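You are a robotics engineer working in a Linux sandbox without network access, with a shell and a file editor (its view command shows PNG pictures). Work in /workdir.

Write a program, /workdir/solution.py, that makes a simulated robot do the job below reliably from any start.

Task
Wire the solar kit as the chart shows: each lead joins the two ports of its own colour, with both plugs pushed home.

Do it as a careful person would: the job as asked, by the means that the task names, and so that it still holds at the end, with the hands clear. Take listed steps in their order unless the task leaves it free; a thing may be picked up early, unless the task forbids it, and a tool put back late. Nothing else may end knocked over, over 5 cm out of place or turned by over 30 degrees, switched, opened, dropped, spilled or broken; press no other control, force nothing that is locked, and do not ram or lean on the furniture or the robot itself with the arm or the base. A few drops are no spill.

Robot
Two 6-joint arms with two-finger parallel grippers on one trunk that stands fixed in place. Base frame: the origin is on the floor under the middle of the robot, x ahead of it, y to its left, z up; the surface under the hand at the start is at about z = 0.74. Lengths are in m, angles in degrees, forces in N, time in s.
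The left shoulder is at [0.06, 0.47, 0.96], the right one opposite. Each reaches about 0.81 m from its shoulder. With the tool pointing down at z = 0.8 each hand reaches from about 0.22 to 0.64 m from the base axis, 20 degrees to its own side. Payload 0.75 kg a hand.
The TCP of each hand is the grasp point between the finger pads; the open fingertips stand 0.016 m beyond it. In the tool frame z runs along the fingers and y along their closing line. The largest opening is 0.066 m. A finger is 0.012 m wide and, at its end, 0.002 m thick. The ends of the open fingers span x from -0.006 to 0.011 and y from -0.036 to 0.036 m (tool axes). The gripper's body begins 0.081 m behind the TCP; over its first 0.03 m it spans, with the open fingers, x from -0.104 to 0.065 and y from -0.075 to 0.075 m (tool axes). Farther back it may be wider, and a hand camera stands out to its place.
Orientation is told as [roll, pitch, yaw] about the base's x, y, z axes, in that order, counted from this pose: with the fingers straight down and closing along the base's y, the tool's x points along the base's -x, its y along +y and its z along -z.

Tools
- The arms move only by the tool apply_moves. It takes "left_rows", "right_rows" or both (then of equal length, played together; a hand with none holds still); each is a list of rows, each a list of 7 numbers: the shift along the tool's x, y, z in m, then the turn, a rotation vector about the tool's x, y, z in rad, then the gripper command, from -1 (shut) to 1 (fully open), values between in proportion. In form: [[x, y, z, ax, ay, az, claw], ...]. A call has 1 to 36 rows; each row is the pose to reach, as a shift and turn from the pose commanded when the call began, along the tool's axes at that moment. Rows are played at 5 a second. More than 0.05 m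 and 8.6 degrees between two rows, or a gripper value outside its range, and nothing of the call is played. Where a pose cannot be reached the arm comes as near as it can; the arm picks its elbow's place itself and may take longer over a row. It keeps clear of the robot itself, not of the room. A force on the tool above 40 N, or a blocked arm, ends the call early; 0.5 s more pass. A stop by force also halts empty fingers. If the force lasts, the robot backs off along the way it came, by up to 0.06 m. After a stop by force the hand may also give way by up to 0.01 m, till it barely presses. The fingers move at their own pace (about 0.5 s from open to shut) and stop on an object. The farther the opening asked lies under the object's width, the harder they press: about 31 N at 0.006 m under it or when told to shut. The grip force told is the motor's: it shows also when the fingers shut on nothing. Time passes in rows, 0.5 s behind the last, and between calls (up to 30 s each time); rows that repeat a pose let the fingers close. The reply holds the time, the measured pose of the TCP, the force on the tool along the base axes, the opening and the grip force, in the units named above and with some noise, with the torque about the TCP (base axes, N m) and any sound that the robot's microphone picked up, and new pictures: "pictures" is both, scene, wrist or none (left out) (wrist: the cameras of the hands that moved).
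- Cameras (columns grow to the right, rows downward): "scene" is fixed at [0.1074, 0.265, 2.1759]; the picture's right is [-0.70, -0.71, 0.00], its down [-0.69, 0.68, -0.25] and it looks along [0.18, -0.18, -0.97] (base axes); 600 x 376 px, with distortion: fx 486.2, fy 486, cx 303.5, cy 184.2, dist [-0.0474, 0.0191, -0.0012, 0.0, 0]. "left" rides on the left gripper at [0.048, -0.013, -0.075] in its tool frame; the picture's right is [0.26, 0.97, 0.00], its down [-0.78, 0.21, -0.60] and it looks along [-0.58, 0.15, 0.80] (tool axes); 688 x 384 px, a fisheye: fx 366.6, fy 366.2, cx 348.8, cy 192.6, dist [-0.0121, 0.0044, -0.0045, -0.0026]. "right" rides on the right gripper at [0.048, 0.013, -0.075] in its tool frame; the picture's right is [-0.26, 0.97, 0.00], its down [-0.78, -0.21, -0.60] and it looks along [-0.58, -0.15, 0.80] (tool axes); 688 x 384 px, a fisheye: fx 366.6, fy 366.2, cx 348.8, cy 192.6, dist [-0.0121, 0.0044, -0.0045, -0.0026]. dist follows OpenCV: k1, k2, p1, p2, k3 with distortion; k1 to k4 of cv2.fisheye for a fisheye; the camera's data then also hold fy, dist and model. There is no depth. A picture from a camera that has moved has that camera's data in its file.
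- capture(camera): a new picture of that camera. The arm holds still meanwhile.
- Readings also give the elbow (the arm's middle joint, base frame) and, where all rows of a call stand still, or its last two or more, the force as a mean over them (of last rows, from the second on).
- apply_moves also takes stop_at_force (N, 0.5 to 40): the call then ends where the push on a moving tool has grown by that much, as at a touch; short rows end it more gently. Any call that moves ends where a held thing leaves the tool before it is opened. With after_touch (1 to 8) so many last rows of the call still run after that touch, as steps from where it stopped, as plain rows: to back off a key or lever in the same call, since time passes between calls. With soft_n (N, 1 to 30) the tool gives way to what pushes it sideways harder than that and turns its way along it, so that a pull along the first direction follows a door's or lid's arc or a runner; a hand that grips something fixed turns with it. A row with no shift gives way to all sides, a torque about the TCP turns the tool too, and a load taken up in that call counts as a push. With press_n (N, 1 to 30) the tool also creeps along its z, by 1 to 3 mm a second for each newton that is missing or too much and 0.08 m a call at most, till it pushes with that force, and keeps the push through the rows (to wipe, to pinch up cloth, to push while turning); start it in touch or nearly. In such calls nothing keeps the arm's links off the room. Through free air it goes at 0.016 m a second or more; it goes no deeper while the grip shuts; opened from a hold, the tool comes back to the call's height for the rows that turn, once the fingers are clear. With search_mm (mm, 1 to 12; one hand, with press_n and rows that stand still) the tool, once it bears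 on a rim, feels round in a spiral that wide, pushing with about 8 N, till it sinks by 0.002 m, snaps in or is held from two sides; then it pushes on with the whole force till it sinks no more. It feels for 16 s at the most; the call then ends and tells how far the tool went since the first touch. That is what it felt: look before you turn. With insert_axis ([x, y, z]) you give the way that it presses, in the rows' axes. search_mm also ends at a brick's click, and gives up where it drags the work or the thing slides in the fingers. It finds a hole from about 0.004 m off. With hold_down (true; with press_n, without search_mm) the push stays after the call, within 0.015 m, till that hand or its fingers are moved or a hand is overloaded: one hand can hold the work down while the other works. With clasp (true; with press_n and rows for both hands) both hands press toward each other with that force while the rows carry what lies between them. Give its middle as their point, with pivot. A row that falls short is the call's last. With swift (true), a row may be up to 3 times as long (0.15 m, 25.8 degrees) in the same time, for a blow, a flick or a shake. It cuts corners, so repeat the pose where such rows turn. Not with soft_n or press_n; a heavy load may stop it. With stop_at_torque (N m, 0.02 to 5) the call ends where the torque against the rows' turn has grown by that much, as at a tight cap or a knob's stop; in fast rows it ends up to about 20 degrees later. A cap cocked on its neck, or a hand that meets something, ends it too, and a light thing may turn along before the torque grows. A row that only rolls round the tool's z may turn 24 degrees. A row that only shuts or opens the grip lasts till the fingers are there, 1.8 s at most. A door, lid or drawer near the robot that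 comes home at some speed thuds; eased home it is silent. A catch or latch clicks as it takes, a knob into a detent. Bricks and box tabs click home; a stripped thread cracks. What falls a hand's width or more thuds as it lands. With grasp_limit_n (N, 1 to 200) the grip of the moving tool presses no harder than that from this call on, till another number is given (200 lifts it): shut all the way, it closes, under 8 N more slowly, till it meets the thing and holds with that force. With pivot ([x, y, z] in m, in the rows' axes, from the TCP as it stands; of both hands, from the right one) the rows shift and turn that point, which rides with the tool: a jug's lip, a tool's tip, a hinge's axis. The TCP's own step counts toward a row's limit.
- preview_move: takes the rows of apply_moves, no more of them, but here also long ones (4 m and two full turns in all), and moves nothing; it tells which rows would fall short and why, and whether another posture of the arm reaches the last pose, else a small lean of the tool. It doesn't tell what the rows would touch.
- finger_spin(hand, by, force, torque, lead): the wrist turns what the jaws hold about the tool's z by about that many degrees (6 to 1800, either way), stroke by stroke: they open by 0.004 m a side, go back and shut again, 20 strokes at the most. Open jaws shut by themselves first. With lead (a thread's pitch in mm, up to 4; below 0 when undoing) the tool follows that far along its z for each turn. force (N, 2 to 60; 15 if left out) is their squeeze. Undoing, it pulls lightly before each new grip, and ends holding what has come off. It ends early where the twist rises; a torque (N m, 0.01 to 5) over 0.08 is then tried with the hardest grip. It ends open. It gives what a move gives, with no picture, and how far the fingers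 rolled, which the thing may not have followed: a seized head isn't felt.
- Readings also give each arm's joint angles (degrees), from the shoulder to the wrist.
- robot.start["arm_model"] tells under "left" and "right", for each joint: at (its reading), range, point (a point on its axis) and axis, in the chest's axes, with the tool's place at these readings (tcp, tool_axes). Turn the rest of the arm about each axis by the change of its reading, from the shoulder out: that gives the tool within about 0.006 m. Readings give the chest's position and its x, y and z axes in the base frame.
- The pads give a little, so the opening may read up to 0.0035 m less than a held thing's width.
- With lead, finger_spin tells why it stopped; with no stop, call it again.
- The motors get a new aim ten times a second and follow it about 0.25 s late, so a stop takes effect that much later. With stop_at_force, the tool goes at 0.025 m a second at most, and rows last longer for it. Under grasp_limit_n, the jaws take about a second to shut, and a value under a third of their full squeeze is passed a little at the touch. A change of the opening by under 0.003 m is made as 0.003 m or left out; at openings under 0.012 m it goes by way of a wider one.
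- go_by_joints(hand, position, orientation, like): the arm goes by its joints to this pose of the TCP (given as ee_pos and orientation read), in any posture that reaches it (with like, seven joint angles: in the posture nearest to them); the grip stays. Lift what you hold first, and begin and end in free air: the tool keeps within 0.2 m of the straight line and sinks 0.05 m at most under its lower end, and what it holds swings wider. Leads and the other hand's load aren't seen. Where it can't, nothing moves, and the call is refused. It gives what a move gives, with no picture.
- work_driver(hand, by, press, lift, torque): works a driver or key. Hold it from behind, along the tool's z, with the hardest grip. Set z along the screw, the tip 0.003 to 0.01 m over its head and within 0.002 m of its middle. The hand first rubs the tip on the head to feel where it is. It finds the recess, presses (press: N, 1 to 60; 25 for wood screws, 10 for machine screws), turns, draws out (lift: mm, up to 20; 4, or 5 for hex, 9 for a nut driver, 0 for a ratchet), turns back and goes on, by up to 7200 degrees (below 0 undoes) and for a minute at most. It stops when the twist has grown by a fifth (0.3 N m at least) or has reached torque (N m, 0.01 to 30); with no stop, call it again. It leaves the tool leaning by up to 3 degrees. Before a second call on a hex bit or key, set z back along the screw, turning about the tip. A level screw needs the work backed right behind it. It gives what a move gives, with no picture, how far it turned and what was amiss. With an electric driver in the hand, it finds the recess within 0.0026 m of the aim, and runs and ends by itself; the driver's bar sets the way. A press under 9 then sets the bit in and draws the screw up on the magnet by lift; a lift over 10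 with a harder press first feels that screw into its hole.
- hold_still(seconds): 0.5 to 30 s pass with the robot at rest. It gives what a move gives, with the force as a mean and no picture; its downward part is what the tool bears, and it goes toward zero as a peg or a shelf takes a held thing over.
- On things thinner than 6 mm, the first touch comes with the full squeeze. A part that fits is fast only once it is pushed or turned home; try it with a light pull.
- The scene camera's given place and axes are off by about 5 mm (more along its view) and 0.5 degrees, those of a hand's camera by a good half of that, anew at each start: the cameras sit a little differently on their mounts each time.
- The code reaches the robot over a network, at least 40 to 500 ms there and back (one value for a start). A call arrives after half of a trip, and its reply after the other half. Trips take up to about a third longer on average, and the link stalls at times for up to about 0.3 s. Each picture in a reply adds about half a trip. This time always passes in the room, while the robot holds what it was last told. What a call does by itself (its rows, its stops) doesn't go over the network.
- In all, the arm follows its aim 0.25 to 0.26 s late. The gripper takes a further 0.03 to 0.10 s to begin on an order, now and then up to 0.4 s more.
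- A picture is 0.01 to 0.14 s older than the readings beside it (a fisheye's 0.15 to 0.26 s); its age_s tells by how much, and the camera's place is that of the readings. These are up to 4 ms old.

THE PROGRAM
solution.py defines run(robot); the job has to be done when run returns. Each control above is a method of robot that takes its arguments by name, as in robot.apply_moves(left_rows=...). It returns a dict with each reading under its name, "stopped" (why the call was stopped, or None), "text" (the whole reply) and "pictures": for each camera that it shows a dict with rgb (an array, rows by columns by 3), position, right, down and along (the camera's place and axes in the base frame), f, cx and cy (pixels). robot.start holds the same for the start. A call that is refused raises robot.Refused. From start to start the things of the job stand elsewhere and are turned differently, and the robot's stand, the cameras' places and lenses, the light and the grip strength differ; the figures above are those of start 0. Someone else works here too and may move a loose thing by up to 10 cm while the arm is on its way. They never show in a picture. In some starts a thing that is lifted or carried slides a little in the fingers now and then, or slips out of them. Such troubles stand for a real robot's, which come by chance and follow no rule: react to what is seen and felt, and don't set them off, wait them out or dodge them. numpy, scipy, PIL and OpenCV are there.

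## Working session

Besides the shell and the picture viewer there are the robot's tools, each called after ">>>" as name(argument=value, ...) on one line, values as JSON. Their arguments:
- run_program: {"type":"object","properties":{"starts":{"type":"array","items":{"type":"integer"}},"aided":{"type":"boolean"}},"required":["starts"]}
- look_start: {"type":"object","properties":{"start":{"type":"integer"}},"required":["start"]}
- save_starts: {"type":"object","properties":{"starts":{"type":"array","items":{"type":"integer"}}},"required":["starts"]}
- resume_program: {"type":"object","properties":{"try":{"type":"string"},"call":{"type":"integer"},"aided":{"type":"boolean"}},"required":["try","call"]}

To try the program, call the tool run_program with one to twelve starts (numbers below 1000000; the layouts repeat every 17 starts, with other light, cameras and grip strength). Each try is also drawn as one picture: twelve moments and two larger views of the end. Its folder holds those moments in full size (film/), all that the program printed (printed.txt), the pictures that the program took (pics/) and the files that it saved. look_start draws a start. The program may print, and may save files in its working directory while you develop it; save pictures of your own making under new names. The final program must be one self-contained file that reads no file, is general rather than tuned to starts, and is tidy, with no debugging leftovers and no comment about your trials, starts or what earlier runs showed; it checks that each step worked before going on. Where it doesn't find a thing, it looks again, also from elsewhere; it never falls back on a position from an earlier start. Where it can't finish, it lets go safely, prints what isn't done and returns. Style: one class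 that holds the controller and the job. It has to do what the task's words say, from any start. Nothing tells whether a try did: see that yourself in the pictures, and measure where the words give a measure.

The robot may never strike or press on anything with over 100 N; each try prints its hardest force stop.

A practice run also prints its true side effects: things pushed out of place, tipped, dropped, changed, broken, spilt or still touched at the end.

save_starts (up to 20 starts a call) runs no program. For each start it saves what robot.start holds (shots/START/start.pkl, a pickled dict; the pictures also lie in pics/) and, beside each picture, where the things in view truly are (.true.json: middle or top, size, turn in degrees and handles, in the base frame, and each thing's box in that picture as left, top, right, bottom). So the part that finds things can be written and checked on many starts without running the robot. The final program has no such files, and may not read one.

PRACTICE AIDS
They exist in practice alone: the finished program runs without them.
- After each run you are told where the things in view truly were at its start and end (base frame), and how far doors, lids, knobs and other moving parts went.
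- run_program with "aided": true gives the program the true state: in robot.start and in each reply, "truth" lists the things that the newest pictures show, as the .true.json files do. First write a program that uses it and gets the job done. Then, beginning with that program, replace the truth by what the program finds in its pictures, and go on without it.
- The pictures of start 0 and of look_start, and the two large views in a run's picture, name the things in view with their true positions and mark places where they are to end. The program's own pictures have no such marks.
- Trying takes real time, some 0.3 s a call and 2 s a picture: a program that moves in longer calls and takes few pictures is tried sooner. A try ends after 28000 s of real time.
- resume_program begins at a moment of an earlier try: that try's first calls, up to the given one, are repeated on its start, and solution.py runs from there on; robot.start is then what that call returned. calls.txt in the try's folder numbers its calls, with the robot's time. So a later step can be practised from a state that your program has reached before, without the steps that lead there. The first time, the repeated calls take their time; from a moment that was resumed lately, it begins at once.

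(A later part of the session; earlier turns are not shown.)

```bash
cd /workdir && ls -la . src dev && cat build.sh && cat src/a_head.py
```

```text
.:
total 88
drwxr-xr-x  9 agent agent  4096 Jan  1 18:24 .
drwxr-xr-x 22 root  root   4096 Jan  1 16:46 ..
drwxr-xr-x  2 agent agent  4096 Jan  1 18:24 __pycache__
-rwxr-xr-x  1 agent agent   186 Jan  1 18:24 build.sh
drwxr-xr-x  2 agent agent  4096 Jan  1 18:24 dev
drwxr-xr-x  2 agent agent  4096 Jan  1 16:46 pics
drwxr-xr-x  7 agent agent  4096 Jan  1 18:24 runs
drwxr-xr-x 39 agent agent  4096 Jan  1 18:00 shots
-rw-r--r--  1 agent agent 45881 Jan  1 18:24 solution.py
drwxr-xr-x  2 agent agent  4096 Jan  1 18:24 src
drwxr-xr-x  3 agent agent  4096 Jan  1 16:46 start0

dev:
total 122612
drwxr-xr-x 2 agent agent     4096 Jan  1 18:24 .
drwxr-xr-x 9 agent agent     4096 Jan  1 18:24 ..
-rw-r--r-- 1 agent agent     9629 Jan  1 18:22 a_head_v1.py
-rw-r--r-- 1 agent agent     9509 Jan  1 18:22 b_robot_v1.py
-rw-r--r-- 1 agent agent     5201 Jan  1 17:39 ba.py
-rw-r--r-- 1 agent agent 55944074 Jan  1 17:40 ba_003_start3.pkl
-rw-r--r-- 1 agent agent     1915 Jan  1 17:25 base.py
-rw-r--r-- 1 agent agent     3092 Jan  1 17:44 base2.py
-rw-r--r-- 1 agent agent     1537 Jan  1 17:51 cal3.py
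-rw-r--r-- 1 agent agent    44290 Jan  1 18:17 colstat.pkl
-rw-r--r-- 1 agent agent     1506 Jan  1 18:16 colstat.py
-rw-r--r-- 1 agent agent     3371 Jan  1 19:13 env.py
-rw-r--r-- 1 agent agent      389 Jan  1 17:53 err3.pkl
-rw-r--r-- 1 agent agent     2330 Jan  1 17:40 errfit.py
-rw-r--r-- 1 agent agent     1246 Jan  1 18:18 fitdev.py
-rw-r--r-- 1 agent agent      619 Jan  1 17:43 fric.py
-rw-r--r-- 1 agent agent     2001 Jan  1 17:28 kin.py
-rw-r--r-- 1 agent agent     2401 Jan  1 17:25 lib.py
-rw-r--r-- 1 agent agent  2203014 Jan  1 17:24 m0.png
-rw-r--r-- 1 agent agent  2140205 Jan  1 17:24 m1.png
-rw-r--r-- 1 agent agent  1825861 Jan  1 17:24 m2.png
-rw-r--r-- 1 agent agent     8333 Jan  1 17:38 mask.png
-rw-r--r-- 1 agent agent      862 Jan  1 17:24 montage.py
-rw-r--r-- 1 agent agent    58592 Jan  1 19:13 o.png
-rw-r--r-- 1 agent agent  3360165 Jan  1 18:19 o2.png
-rw-r--r-- 1 agent agent     5047 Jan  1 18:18 plugfit.py
-rw-r--r-- 1 agent agent     1627 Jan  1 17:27 rings.py
-rw-r--r-- 1 agent agent  1191725 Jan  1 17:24 s0_left.png
-rw-r--r-- 1 agent agent  1134878 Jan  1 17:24 s0_right.png
-rw-r--r-- 1 agent agent  1216447 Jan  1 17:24 s0_scene.png
-rw-r--r-- 1 agent agent     2020 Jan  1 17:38 sfm.py
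-rw-r--r-- 1 agent agent 56254363 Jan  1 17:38 sfm_003_start3.pkl
-rw-r--r-- 1 agent agent    18808 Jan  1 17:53 sol.py
-rw-r--r-- 1 agent agent      934 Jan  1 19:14 t.py
-rw-r--r-- 1 agent agent      646 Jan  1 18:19 t2.py
-rw-r--r-- 1 agent agent      881 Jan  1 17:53 t_cal.py
-rw-r--r-- 1 agent agent      446 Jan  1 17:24 truth.py
-rw-r--r-- 1 agent agent     4139 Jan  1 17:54 x_exp_v1.py

src:
total 60
drwxr-xr-x 2 agent agent  4096 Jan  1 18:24 .
drwxr-xr-x 9 agent agent  4096 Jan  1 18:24 ..
-rw-r--r-- 1 agent agent 11520 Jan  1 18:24 a_head.py
-rw-r--r-- 1 agent agent  6647 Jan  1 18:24 a_plug.py
-rw-r--r-- 1 agent agent 10514 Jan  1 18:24 b_robot.py
-rw-r--r-- 1 agent agent 13314 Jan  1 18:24 b_zjob.py
-rw-r--r-- 1 agent agent  3886 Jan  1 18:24 z_dev.py
#!/bin/sh
# usage: build.sh [extra files]   (no argument: the clean program)
cd /workdir && cat src/[ab]_*.py "$@" > solution.py && python -m py_compile solution.py && wc -l solution.py
"""Wire the solar kit: each lead joins the two ports of its own colour.

The hand cameras and the joints are calibrated on the ports' rings. Each plug is then found
on the table, gripped by its sides, measured in the fingers, pushed home and looked at again.
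"""
from itertools import product
from types import SimpleNamespace as Record

import cv2
import numpy as np
from scipy import ndimage
from scipy.optimize import least_squares
from scipy.spatial.transform import Rotation

HANDS = ("left", "right")
SIDE = {"left": 1, "right": -1}
JOINTS = [0, 1, 3, 4, 5, 6]
FINGERS_DOWN = np.diag([-1.0, 1.0, -1.0, 1.0])
FULL_OPENING = 0.066
MOST_LAG = np.array([0.02, 0.02, 0.02, 0.05, 0.05, 0.05])

# The kit's parts (m). A plug's frame lies in the middle of its body, with x toward the pin.
TABLE = 0.74
PORT_HEIGHT = 0.042
RING_RADIUS = 0.0127
BODY = np.array([0.015, 0.007, 0.007])
ROUNDING = 0.0025
PIN_LENGTH, PIN_RADIUS = 0.010, 0.0024
SLEEVE_LENGTH, SLEEVE_RADII = 0.010, (0.0045, 0.0032)
LYING = TABLE + BODY[2]
WOOD = (167, 121, 75)
COLOURS = {
    "yellow": (200, 156, 28), "red": (175, 48, 38), "white": (205, 196, 182),
    "orange": (195, 97, 32), "green": (52, 122, 59), "blue": (58, 88, 150),
    "purple": (108, 56, 130),
}
CONTROLLER_HALF_WIDTH = 0.14
STAND_FRONT = 0.19
OBSTACLE_TOPS = (0.945, 0.915, 0.845, 0.85)
GRIPPER_CORNERS = np.array([
    (x, side * y, z, 1) for side in (-1, 1) for z in (-0.081, -0.135)
    for x, y in ((-0.104, 0.025), (-0.03, 0.075), (0.03, 0.075), (0.065, 0.04))])

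# Camera stations for the left hand, mirrored for the right: x, y, z, lean, yaw and roll.
STATIONS = [(0.36, 0.33, 0.92, 22, 0, 0), (0.42, 0.40, 0.87, 20, -20, 12),
            (0.43, 0.30, 0.84, 30, 25, -15), (0.42, 0.24, 0.88, 36, -5, 20),
            (0.44, 0.16, 0.85, 38, 20, -10), (0.42, 0.10, 0.84, 18, -20, 0),
            (0.45, 0.05, 0.86, 38, 0, 15)]
TRAVEL_HEIGHT = 0.87
GRIP_POINT = (-0.004, 0, 0.0145)
HOME_GAP = 0.001


class Trouble(Exception):
    """A step did not work."""


# ---------------------------------------------------------------- geometry

def frame(position=(0, 0, 0), turn=(0, 0, 0)):
    """Pose from a position and a rotation vector."""
    pose = np.eye(4)
    pose[:3, :3] = cv2.Rodrigues(np.array(turn, float))[0]
    pose[:3, 3] = position
    return pose


def turned(roll=0.0, pitch=0.0, yaw=0.0, at=(0, 0, 0)):
    """Pose from angles in degrees about the fixed x, y and z axes."""
    return frame(at, Rotation.from_euler("xyz", [roll, pitch, yaw], degrees=True).as_rotvec())


def inverse(pose):
    back = np.eye(4)
    back[:3, :3] = pose[:3, :3].T
    back[:3, 3] = -pose[:3, :3].T @ pose[:3, 3]
    return back


def carried(pose, points):
    return np.asarray(points) @ pose[:3, :3].T + pose[:3, 3]


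def gap(goal, pose):
    """Shift and rotation vector, in the base's axes, that take pose to goal."""
    turn = Rotation.from_matrix(goal[:3, :3] @ pose[:3, :3].T).as_rotvec()
    return np.r_[goal[:3, 3] - pose[:3, 3], turn]


def distance(first, second):
    return np.linalg.norm(first[:3, 3] - second[:3, 3])


def nudged(pose, step):
    """The pose after a shift, or a shift and a turn, in the base's axes."""
    moved = pose.copy()
    moved[:3, 3] += step[:3]
    if len(step) > 3:
        moved[:3, :3] = frame(turn=step[3:])[:3, :3] @ pose[:3, :3]
    return moved


def unit(vectors):
    return vectors / np.linalg.norm(vectors, axis=-1, keepdims=True)


def swivel(axis, angles):
    """Rotation matrices about one axis."""
    cross, angle = np.cross(np.eye(3), axis), np.asarray(angles)[..., None, None]
    return np.eye(3) + np.sin(angle) * cross + (1 - np.cos(angle)) * (cross @ cross)


def angle_about(axis, first, second):
    return np.arctan2(np.cross(first, second) @ axis,
                      (first * second).sum(-1) - (first @ axis) * (second @ axis))


def heading(pose):
    return np.degrees(np.arctan2(pose[1, 0], pose[0, 0]))


def hand_pose(position, lean, yaw=0.0, roll=0.0):
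    """Tool pose with the fingers leaning forward from straight down by lean degrees."""
    return turned(roll, 0, yaw, position) @ turned(pitch=-lean) @ FINGERS_DOWN


# ---------------------------------------------------------------- arms

def read_arm(model, chest):
    tool = np.eye(4)
    tool[:3, :3] = Rotation.from_matrix(np.array(model["tool_axes"]).T).as_matrix()
    tool[:3, 3] = np.add(model["tcp"], chest)
    return Record(at=np.radians(model["at"])[JOINTS], range=np.radians(model["range"])[JOINTS],
                  points=np.array(model["point"])[JOINTS] + chest,
                  axes=unit(np.array(model["axis"])[JOINTS]), tool=tool)


def links(arm, angles):
    """How each link has moved from the model's posture; angles may be a stack of postures."""
    change = np.asarray(angles) - arm.at
    moved, chain = np.eye(4), []
    for index, (axis, point) in enumerate(zip(arm.axes, arm.points)):
        joint = np.tile(np.eye(4), change.shape[:-1] + (1, 1))
        joint[..., :3, :3] = swivel(axis, change[..., index])
        joint[..., :3, 3] = point - joint[..., :3, :3] @ point
        moved = moved @ joint
        chain.append(moved)
    return chain


def tool_at(arm, angles):
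    return links(arm, angles)[-1] @ arm.tool


def solve_joints(arm, goals):
    """Joint angles for a tool pose or a stack of them, elbow up; NaN where out of reach."""
    motion = goals @ inverse(arm.tool)
    shoulder, elbow, wrist = arm.points[[1, 2, 4]]
    upper, fore = np.linalg.norm([elbow - shoulder, wrist - elbow], axis=1)
    centre = (motion @ np.r_[wrist, 1])[..., :3] - shoulder
    angles = np.tile(arm.at, centre.shape[:-1] + (1,))

    def before(joint, vectors):
        return np.einsum("...ij,...i->...j", links(arm, angles)[joint - 1][..., :3, :3], vectors)

    def bent(joint, vector):
        return swivel(arm.axes[joint], angles[..., joint] - arm.at[joint]) @ vector

    angles[..., 0] += angle_about(arm.axes[0], wrist - shoulder, centre)
    cosine = ((centre ** 2).sum(-1) - upper ** 2 - fore ** 2) / (2 * upper * fore)
    angles[..., 2] += np.arccos(np.where(np.abs(cosine) < 1, cosine, np.nan))
    angles[..., 2] -= angle_about(arm.axes[2], elbow - shoulder, wrist - elbow)
    angles[..., 1] += angle_about(arm.axes[1], elbow - shoulder + bent(2, wrist - elbow),
                                  before(1, centre))
    pointing = before(3, motion[..., :3, :3] @ arm.axes[5])
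    angles[..., 4] = np.arccos(np.clip(pointing @ arm.axes[3], -1, 1))
    angles[..., 3] += angle_about(arm.axes[3], bent(4, arm.axes[5]), pointing)
    angles[..., 5] += angle_about(arm.axes[5], arm.axes[4],
                                  before(5, motion[..., :3, :3] @ arm.axes[4]))
    return (angles + np.pi) % (2 * np.pi) - np.pi


def joint_margin(arm, angles):
    """Degrees left to the nearest joint stop, stretched elbow or straight wrist."""
    lowest = np.maximum(arm.range[:, 0], np.radians([-180, -180, 25, -180, 5, -180]))
    margin = np.minimum(angles - lowest, arm.range[:, 1] - angles).min(-1)
    return np.nan_to_num(np.degrees(margin), nan=-180)


# ---------------------------------------------------------------- pictures

def project(view, points):
    """Pixels of base-frame points in a hand camera's fisheye picture."""
    local = (np.asarray(points) - view.pose[:3, 3]) @ view.pose[:3, :3]
    radius = np.hypot(local[..., 0], local[..., 1]) + 1e-12
    angle = np.minimum(np.arctan2(radius, local[..., 2]), 1.3)
    bent = angle * np.polyval(view.lens, angle ** 2)
    return local[..., :2] * (bent / radius)[..., None] * view.focal + view.middle


def rays(view, pixels):
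    """Base-frame directions of a hand camera's pixels."""
    flat = (np.asarray(pixels, float) - view.middle) / view.focal
    bent = np.linalg.norm(flat, axis=-1, keepdims=True) + 1e-12
    angle = bent
    for _ in range(6):
        angle = bent / np.polyval(view.lens, angle ** 2)
    return np.concatenate([flat / bent * np.sin(angle), np.cos(angle)], -1) @ view.pose[:3, :3].T


def in_picture(view, pixels):
    return ((pixels > 1) & (pixels < np.flip(view.rgb.shape[:2]) - 2)).all(-1)


def sample(image, pixels):
    """The image's values at these pixels; zero outside it."""
    grid = np.asarray(pixels, np.float32)
    flat = grid if grid.ndim == 3 else grid.reshape(1, -1, 2)
    values = cv2.remap(image, flat[..., 0], flat[..., 1], cv2.INTER_LINEAR)
    return values.reshape(grid.shape[:-1] + image.shape[2:])


def chroma(rgb):
    """Colour with the brightness taken out."""
    rgb = np.asarray(rgb, np.float32) + 4
    return rgb / rgb.sum(-1, keepdims=True)


def colour_name(rgb):
    """The lead colour nearest in hue, or white where there is little hue."""
    hue, saturation, _ = cv2.cvtColor(np.float32([[rgb, *COLOURS.values()]]), cv2.COLOR_RGB2HSV)[0].T
    if saturation[0] < 0.33 and not 190 < hue[0] < 330:
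        return "white"
    apart = np.abs((hue[1:] - hue[0] + 180) % 360 - 180) + 360 * (saturation[1:] < 0.33)
    return list(COLOURS)[apart.argmin()]


def fit_circle(points):
    terms = np.c_[2 * points, np.ones(len(points))]
    *middle, rest = np.linalg.lstsq(terms, (points ** 2).sum(1), rcond=None)[0]
    radius = np.sqrt(rest + np.dot(middle, middle))
    return np.array(middle), radius, np.abs(np.linalg.norm(points - middle, axis=1) - radius)


def find_rings(view, face):
    """Whole port rings in a picture. The ports lie in the yz plane of the pose face."""
    axes, eye = face[:3, :3], view.pose[:3, 3]
    light = cv2.GaussianBlur(view.rgb.max(2), (0, 0), 0.7)
    angles = np.linspace(0, 2 * np.pi, 48, endpoint=False)
    spokes = np.c_[np.cos(angles), np.sin(angles)]
    scale = np.linspace(0.72, 1.3, 40)

    def toward(flat):
        return np.concatenate([np.ones(flat.shape[:-1] + (1,)), flat], -1) @ axes.T

    rings = []
    for level in np.geomspace(45, 190, 10):
        outlines, tree = cv2.findContours((light > level).astype(np.uint8), cv2.RETR_CCOMP,
                                          cv2.CHAIN_APPROX_NONE)
        for outline, (_, _, hole, parent) in zip(outlines, tree[0] if outlines else []):
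            if parent >= 0 or hole < 0 or not 40 < len(outline) < 500:
                continue
            ahead = rays(view, outline[:, 0]) @ axes
            if ahead[:, 0].min() < 0.45:
                continue
            middle, radius, error = fit_circle(ahead[:, 1:] / ahead[:, :1])
            if error.mean() > 0.06 * radius or any(
                    np.linalg.norm(middle - ring.flat) < radius for ring in rings):
                continue
            for _ in range(2):
                flat = middle + radius * scale[None, :, None] * spokes[:, None]
                colours = sample(view.rgb, project(view, eye + toward(flat)))
                colour = np.median(colours[:, :4], (0, 1))
                profile = colours[..., colour.argmax()]
                half = (profile[:, :4].mean(1) + profile[:, -12:].min(1)) / 2
                edge = [np.interp(-h, np.maximum.accumulate(-p), scale)
                        for h, p in zip(half, profile)]
                middle, radius, error = fit_circle(middle + radius * np.c_[edge] * spokes)
            hub = sample(light, project(view, eye + toward(middle + 0.4 * radius * spokes)))
            if error.max() < 0.07 * radius and np.median(hub) < 0.75 * colour.max():
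                rings.append(Record(flat=middle, rgb=colour, ray=unit(toward(middle)),
                                    place=eye + toward(middle) * RING_RADIUS / radius))
    return rings
```

```bash
cd /workdir && cat src/a_plug.py src/b_robot.py
```

```text
# ---------------------------------------------------------------- plugs in pictures

def plug_distance(points):
    """How far points in a plug's frame lie outside its body, pin, sleeve and cord."""
    body = np.linalg.norm(np.maximum(np.abs(points) - BODY + ROUNDING, 0), axis=-1) - ROUNDING
    radius = np.interp(-points[..., 0] - BODY[0], [-0.001, 0, SLEEVE_LENGTH],
                       [PIN_RADIUS, *SLEEVE_RADII])
    stem = np.linalg.norm(points[..., 1:], axis=-1) - radius
    return np.minimum(body, np.maximum(stem, points[..., 0] - BODY[0] - PIN_LENGTH))


def plug_edges():
    """The rounded edges of body and sleeve, as middles, directions and radii."""
    edges = [(np.insert(signs, axis, share) * (BODY - ROUNDING), np.eye(3)[axis], ROUNDING)
             for axis, count in enumerate((10, 6, 6)) for signs in product((-1.0, 1.0), repeat=2)
             for share in np.linspace(-1, 1, count)]
    edges += [((-BODY[0] - share * SLEEVE_LENGTH, 0, 0), np.eye(3)[0],
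               np.interp(share, (0, 1), SLEEVE_RADII)) for share in np.linspace(0.25, 0.9, 4)]
    return [np.array(column) for column in zip(*edges * 2)]


PLUG_EDGES = plug_edges()


def plug_outline(eye):
    """Points on a plug's outline and their normals, for an eye; all in the plug's frame."""
    middles, along, radii = PLUG_EDGES
    normals = unit(np.cross(middles - eye, along))
    normals[len(normals) // 2:] *= -1
    points = middles + radii[:, None] * normals
    past = unit(points - eye)[:, None] * np.linspace(-0.05, 0.05, 41)[:, None]
    free = plug_distance(past + (points + 0.0007 * normals)[:, None]).min(1) > 0.0005
    return points[free], normals[free]


def likeness(rgb, colour):
    """High where pixels look like a lead of this colour."""
    apart = np.linalg.norm(chroma(rgb) - chroma(COLOURS[colour]), axis=-1)
    light = np.log(rgb.sum(-1) + 30)
    return (0.07 if colour == "white" else 0.02) * light - np.minimum(apart, 0.22)


def fit_plug(view, colour, guess, doubt, reach=0.004):
    """Fit a plug's outline to a picture, from a guess with this doubt in its own axes.

    The score is the share of the outline that lies on an edge of the plug's colour."""
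    if colour not in view.likeness:
        view.likeness[colour] = likeness(view.smooth, colour)
    image, change = view.likeness[colour], np.zeros(6)
    for wide in reach * np.array([1, 0.7, 0.5, 0.35, 0.25, 0.25]):
        pose = guess @ frame(change[:3], change[3:])
        eye = carried(inverse(pose), view.pose[:3, 3])
        points, normals = plug_outline(eye)
        pixel = np.linalg.norm(eye) / view.focal[0]
        steps = np.arange(-wide - 3 * pixel, wide + 3 * pixel, pixel / 3)
        pixels = project(view, carried(pose, points[:, None] + steps[:, None] * normals[:, None]))
        fall = -7.5 * ndimage.gaussian_filter1d(sample(image, pixels), 3, order=1, mode="nearest")
        best = (fall * np.exp(-0.5 * (steps / (1.2 * wide)) ** 2)).argmax(1)
        weight = np.clip(fall[np.arange(len(best)), best] / 0.03, 0, 1)
        weight *= in_picture(view, pixels).all(1)
        slopes = np.c_[normals, np.cross(points, normals)]
        step, noise = np.zeros(6), max(1.4 * pixel, 0.0003)
        for _ in range(8):
            error = steps[best] - slopes @ step
            trust = slopes.T * weight / (1 + (error / max(wide / 3, noise / 2)) ** 2) / noise ** 2
            step = np.linalg.solve(trust @ slopes + np.diag(doubt ** -2.0),
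                                   trust @ steps[best] - change / doubt ** 2)
        change += step
    agrees = weight * (np.abs(error) < max(1.5 * pixel, 0.0005))
    return Record(colour=colour, pose=guess @ frame(change[:3], change[3:]), score=float(agrees.mean()))


def lead_pixels(view):
    """For each pixel the index of the lead colour that it shows, or -1."""
    rgb = view.smooth
    tint = chroma(rgb)
    plain = rgb[np.linalg.norm(tint - chroma(WOOD), axis=-1) < 0.07]
    wood = np.median(plain, 0) if len(plain) > 2000 else np.array(WOOD)
    apart = np.stack([np.linalg.norm(tint - chroma(colour), axis=-1)
                      for colour in (wood, *COLOURS.values())], -1)
    labels = apart.argmin(-1) - 1
    dim = np.where(labels == list(COLOURS).index("white"), rgb[..., 2] < 1.2 * wood[2],
                   rgb.max(-1) < 0.25 * wood[0])
    labels[dim] = -1
    return labels.astype(np.float32)


def labels_at(view, points):
    """The lead colours that a picture shows at these places; -1 for none, NaN outside it."""
    pixels = project(view, points)
    inside = in_picture(view, pixels)
    column, row = np.moveaxis(np.where(inside[..., None], pixels.round(), 0).astype(int), -1, 0)
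    return np.where(inside, view.labels[row, column], np.nan)


def find_plugs(view, kit_front):
    """The plugs that lie on the table near the camera."""
    eye = view.pose[:3, 3]
    places = np.stack(np.meshgrid(np.arange(0.17, kit_front - 0.018, 0.002),
                                  np.arange(-0.3, 0.3, 0.002) + eye[1], [LYING]), -1)[:, :, 0]
    labels = labels_at(view, places)
    steep = np.linalg.norm(places - eye, axis=-1) < 2.2 * (eye[2] - TABLE)
    within = [(x, y, 0.002, 1.0) for x in (-0.012, -0.004, 0.004, 0.012) for y in (-0.005, 0.005)]
    within += [(x, 0, z, 1.2) for x, z in ((-0.020, 0), (-0.025, 0), (-0.030, -0.001))]
    around = [(x, y, 0, -0.6) for x in (-0.026, -0.010, 0.010) for y in (-0.014, 0.014)]
    around += [(0.026, y, 0, -1.0) for y in (-0.004, 0, 0.004)]
    probes, worth = np.split(np.array(within + around), [3], axis=1)
    yaws = np.arange(0, 360, 10)
    probes = np.array([carried(turned(yaw=yaw), probes) for yaw in yaws])
    doubt = np.r_[0.005, 0.005, 0.001, np.radians([2, 2, 15])]
    plugs = []
    for index, colour in enumerate(COLOURS):
        middles = places[ndimage.binary_erosion(labels == index, np.ones((4, 4))) & steep]
        middles = middles[::1 + len(middles) // 600]
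        match = (labels_at(view, middles[:, None, None] + probes) == index) @ worth[:, 0]
        for _ in range(4):
            if not match.size or match.max() < 7:
                break
            place, turn = np.unravel_index(match.argmax(), match.shape)
            plug = fit_plug(view, colour, turned(yaw=yaws[turn], at=middles[place]), doubt)
            match[np.linalg.norm(middles - middles[place], axis=1) < 0.008] = 0
            if plug.score > 0.55 and all(plug_distance(carried(
                    inverse(other.pose), plug.pose[:3, 3])) > 0.004 for other in plugs):
                plugs.append(plug)
                match[plug_distance(carried(inverse(plug.pose), middles)) < 0.005] = 0
    return plugs


class SolarKitWiring:
    """Controller for both arms, and the job."""

    def __init__(self, robot):
        self.robot = robot
        self.reading = robot.start
        chest = np.array(robot.start["chest position"])
        self.arm = {hand: read_arm(robot.start["arm_model"][hand], chest) for hand in HANDS}
        self.errors = {hand: np.zeros(12) for hand in HANDS}
        self.aim = {hand: self.read_pose(hand) for hand in HANDS}
        self.goal = dict(self.aim)
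        self.lag = {hand: np.zeros(6) for hand in HANDS}
        self.opening = {hand: FULL_OPENING for hand in HANDS}
        self.face = np.eye(4)
        self.middle = 0.0
        self.ports = []
        self.loose = []
        self.held = {}
        self.sightings = []

    # ------------------------------------------------------------ where the hands are

    def joints(self, hand):
        return np.radians(self.reading[hand + "_joint angles"])[JOINTS]

    def read_pose(self, hand):
        angles, place = self.reading[hand + "_orientation"], self.reading[hand + "_ee_pos"]
        return turned(*angles, at=place) @ FINGERS_DOWN

    def correction(self, hand, angles, errors=None):
        """The motion from a hand's pose as the motors read it to its true pose."""
        offsets = (self.errors[hand] if errors is None else errors)[:6]
        arm = self.arm[hand]
        return links(arm, angles + offsets)[-1] @ np.linalg.inv(links(arm, angles)[-1])

    def pose(self, hand):
        return self.correction(hand, self.joints(hand)) @ self.read_pose(hand)

    def posture(self, hand, poses):
        """Joint readings for a true tool pose, or a stack of them."""
        return solve_joints(self.arm[hand], poses) - self.errors[hand][:6]

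    def margin(self, hand, poses):
        """Degrees that the joints have to spare at these poses; below zero where one is barred."""
        corners = np.einsum("...ij,kj->...ki", poses, GRIPPER_CORNERS)[..., :3]
        depth, along, _ = np.moveaxis(carried(inverse(self.face), corners), -1, 0)
        tall = np.abs(along - self.middle) > CONTROLLER_HALF_WIDTH
        floor = np.select([tall & (depth > 0.014), tall & (depth > -0.002), depth > -0.004,
                           corners[..., 0] < STAND_FRONT], OBSTACLE_TOPS, TABLE + 0.02)
        margin = joint_margin(self.arm[hand], self.posture(hand, poses))
        return np.where((corners[..., 2] > floor).all(-1), margin, -180)

    def margin_along(self, hand, first, last):
        """The same for straight strokes, on which the wrist must not swing round."""
        swing = np.abs(self.posture(hand, first) - self.posture(hand, last)).max(-1)
        margin = np.minimum(self.margin(hand, first), self.margin(hand, last))
        return np.where(swing < 1.0, margin, -180)

    # ------------------------------------------------------------ moving

    def path(self, hand, goals, pace):
        """Commands along straight lines through the goals, turning by the wrist's own joints."""
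        arm, pose = self.arm[hand], self.aim[hand]
        angles = solve_joints(arm, pose)
        if not np.abs(angles - self.joints(hand)).max() < 0.5:
            angles = self.joints(hand)
        commands = []
        for goal in goals:
            end = self.posture(hand, goal)
            if np.isnan(end).any():
                raise Trouble(f"the {hand} hand cannot reach {np.round(goal[:3, 3], 3)}")
            target = nudged(inverse(self.correction(hand, end)) @ goal, self.lag[hand])
            step = gap(target, pose)
            count = int(1 + max(np.linalg.norm(step[:3]) / pace, np.abs(end - angles).max() / 0.14,
                                np.linalg.norm(step[3:]) / 0.09))
            first, last = gap(pose, tool_at(arm, angles)), gap(target, tool_at(arm, end))
            for share in np.arange(1, count + 1) / count:
                between = nudged(tool_at(arm, angles + share * (end - angles)),
                                 first + share * (last - first))
                between[:3, 3] = pose[:3, 3] + share * step[:3]
                commands.append(between)
            pose, angles = target, end
        return commands

    def play(self, commands, **options):
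        """One call of apply_moves. Tells whether all of its rows were played."""
        rows = {}
        for hand, poses in commands.items():
            claw = float(np.clip(2 * self.opening[hand] / FULL_OPENING - 1, -1, 1))
            steps = [gap(inverse(self.aim[hand]) @ pose, np.eye(4)) for pose in poses]
            rows[hand + "_rows"] = [step.tolist() + [claw] for step in steps]
        self.reading = self.robot.apply_moves(**rows, **options)
        text = self.reading["text"]
        whole = not self.reading["stopped"] and "out of reach" not in text
        for hand, poses in commands.items():
            self.aim[hand] = poses[-1] if whole else self.read_pose(hand)
        return whole

    def move(self, goals, pace=0.035, rest=0, **options):
        """Take the hands through their lists of true poses. Tells whether they got through."""
        commands = {hand: self.path(hand, poses, pace) or [self.aim[hand]]
                    for hand, poses in goals.items()}
        count = max(map(len, commands.values())) + rest
        for hand, poses in commands.items():
            poses += poses[-1:] * (count - len(poses))
            self.goal[hand] = goals[hand][-1] if goals[hand] else self.goal[hand]
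        for first in range(0, count, 36):
            if not self.play({hand: poses[first:first + 36] for hand, poses in commands.items()},
                             **options):
                return False
        return True

    def settle(self, hand):
        """Learn how far the arm rests from its goal, so that the next move makes up for it."""
        miss = gap(self.goal[hand], self.pose(hand))
        self.lag[hand] = np.clip(self.lag[hand] + miss, -MOST_LAG, MOST_LAG)
        return miss

    def set_fingers(self, hand, opening):
        self.opening[hand] = opening
        self.move({hand: []}, rest=2)

    # ------------------------------------------------------------ looking and calibrating

    def look(self, hand):
        """A new picture of a hand's camera; whole rings in it refine the calibration."""
        self.reading = {**self.reading, **self.robot.capture(camera=hand)}
        return self.take_in(hand, self.reading["pictures"][hand])

    def take_in(self, hand, picture):
        read = np.eye(4)
        axes = np.array([picture["right"], picture["down"], picture["along"]]).T
        read[:3, :3], read[:3, 3] = Rotation.from_matrix(axes).as_matrix(), picture["position"]
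        view = Record(hand=hand, rgb=np.asarray(picture["rgb"], np.float32), read=read,
                      joints=self.joints(hand), lens=np.r_[np.flip(picture["dist"]), 1.0],
                      focal=np.array([picture["f"], picture["fy"]]),
                      middle=np.array([picture["cx"], picture["cy"]]))
        view.smooth, view.likeness = cv2.GaussianBlur(view.rgb, (0, 0), 0.7), {}
        view.labels = lead_pixels(view)
        view.pose = self.camera(hand, view.joints, read, self.errors[hand])
        if self.note_rings(view):
            self.calibrate()
            view.pose = self.camera(hand, view.joints, read, self.errors[hand])
        return view

    def camera(self, hand, angles, read, errors):
        return self.correction(hand, angles, errors) @ read @ frame(errors[6:9], errors[9:])

    def note_rings(self, view):
        """Match the rings in a picture with the ports, adding ports not seen before."""
        count = len(self.sightings)
        for ring in find_rings(view, self.face):
            depth, along, height = carried(inverse(self.face), ring.place)
            known = len(self.sightings) > 20
            if abs(ring.place[2] - TABLE - PORT_HEIGHT) > 0.035 or ring.place[0] > 0.7 or (
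                    known and np.hypot(depth, height) > 0.025):
                continue
            colour = colour_name(ring.rgb)
            same = [port for port in self.ports
                    if port.colour == colour and abs(port.along - along) < 0.06]
            if not same:
                same = [Record(colour=colour, along=along, index=len(self.ports), seen=0,
                               wired=False)]
                self.ports += same
            same[0].seen += 1
            self.sightings.append(Record(
                hand=view.hand, joints=view.joints, read=view.read, port=same[0].index,
                colour=colour, rgb=ring.rgb, ray=ring.ray @ view.pose[:3, :3],
                range=np.linalg.norm(ring.place - view.pose[:3, 3])))
        return len(self.sightings) > count

    def calibrate(self):
        """Fit joint offsets, camera mounts and the row of ports to all sightings of rings."""
        spread = np.r_[np.radians([1.5, 1, 1, 2, 3, 3]), [0.003] * 3, np.radians([0.35] * 3)]
        stacks = {}
        for hand in HANDS:
            seen = [vars(s) for s in self.sightings if s.hand == hand]
            if seen:
                stacks[hand] = Record(**{key: np.array([s[key] for s in seen]) for key in seen[0]})

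        def unpack(values):
            errors = dict(zip(HANDS, values[:24].reshape(2, 12)))
            return errors, frame((values[24], 0, values[25]), (0, 0, values[26])), values[27:]

        def misfit(values):
            errors, face, along = unpack(values)
            parts = [(values[25:26] - TABLE - PORT_HEIGHT) / 0.0005, values[26:27] / 0.2]
            parts += [errors[hand] / spread for hand in HANDS]
            for hand, seen in stacks.items():
                eyes = self.camera(hand, seen.joints, seen.read, errors[hand])
                offset = face[:3, 3] + np.outer(along[seen.port], face[:3, 1]) - eyes[:, :3, 3]
                local = np.einsum("nij,ni->nj", eyes[:, :3, :3], offset)
                parts += [(unit(local) - seen.ray).ravel() / 0.002,
                          (np.linalg.norm(local, axis=1) / seen.range - 1) / 0.03]
            return np.concatenate(parts)

        start = np.r_[self.errors["left"], self.errors["right"], self.face[0, 3] or 0.55,
                      TABLE + PORT_HEIGHT, np.radians(heading(self.face)),
                      [port.along for port in self.ports]]
        fit = least_squares(misfit, start, loss="soft_l1", f_scale=2.0, x_scale=0.01, max_nfev=12)
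        self.errors, self.face, along = unpack(fit.x)
        for port, place in zip(self.ports, along):
            port.along = place
```

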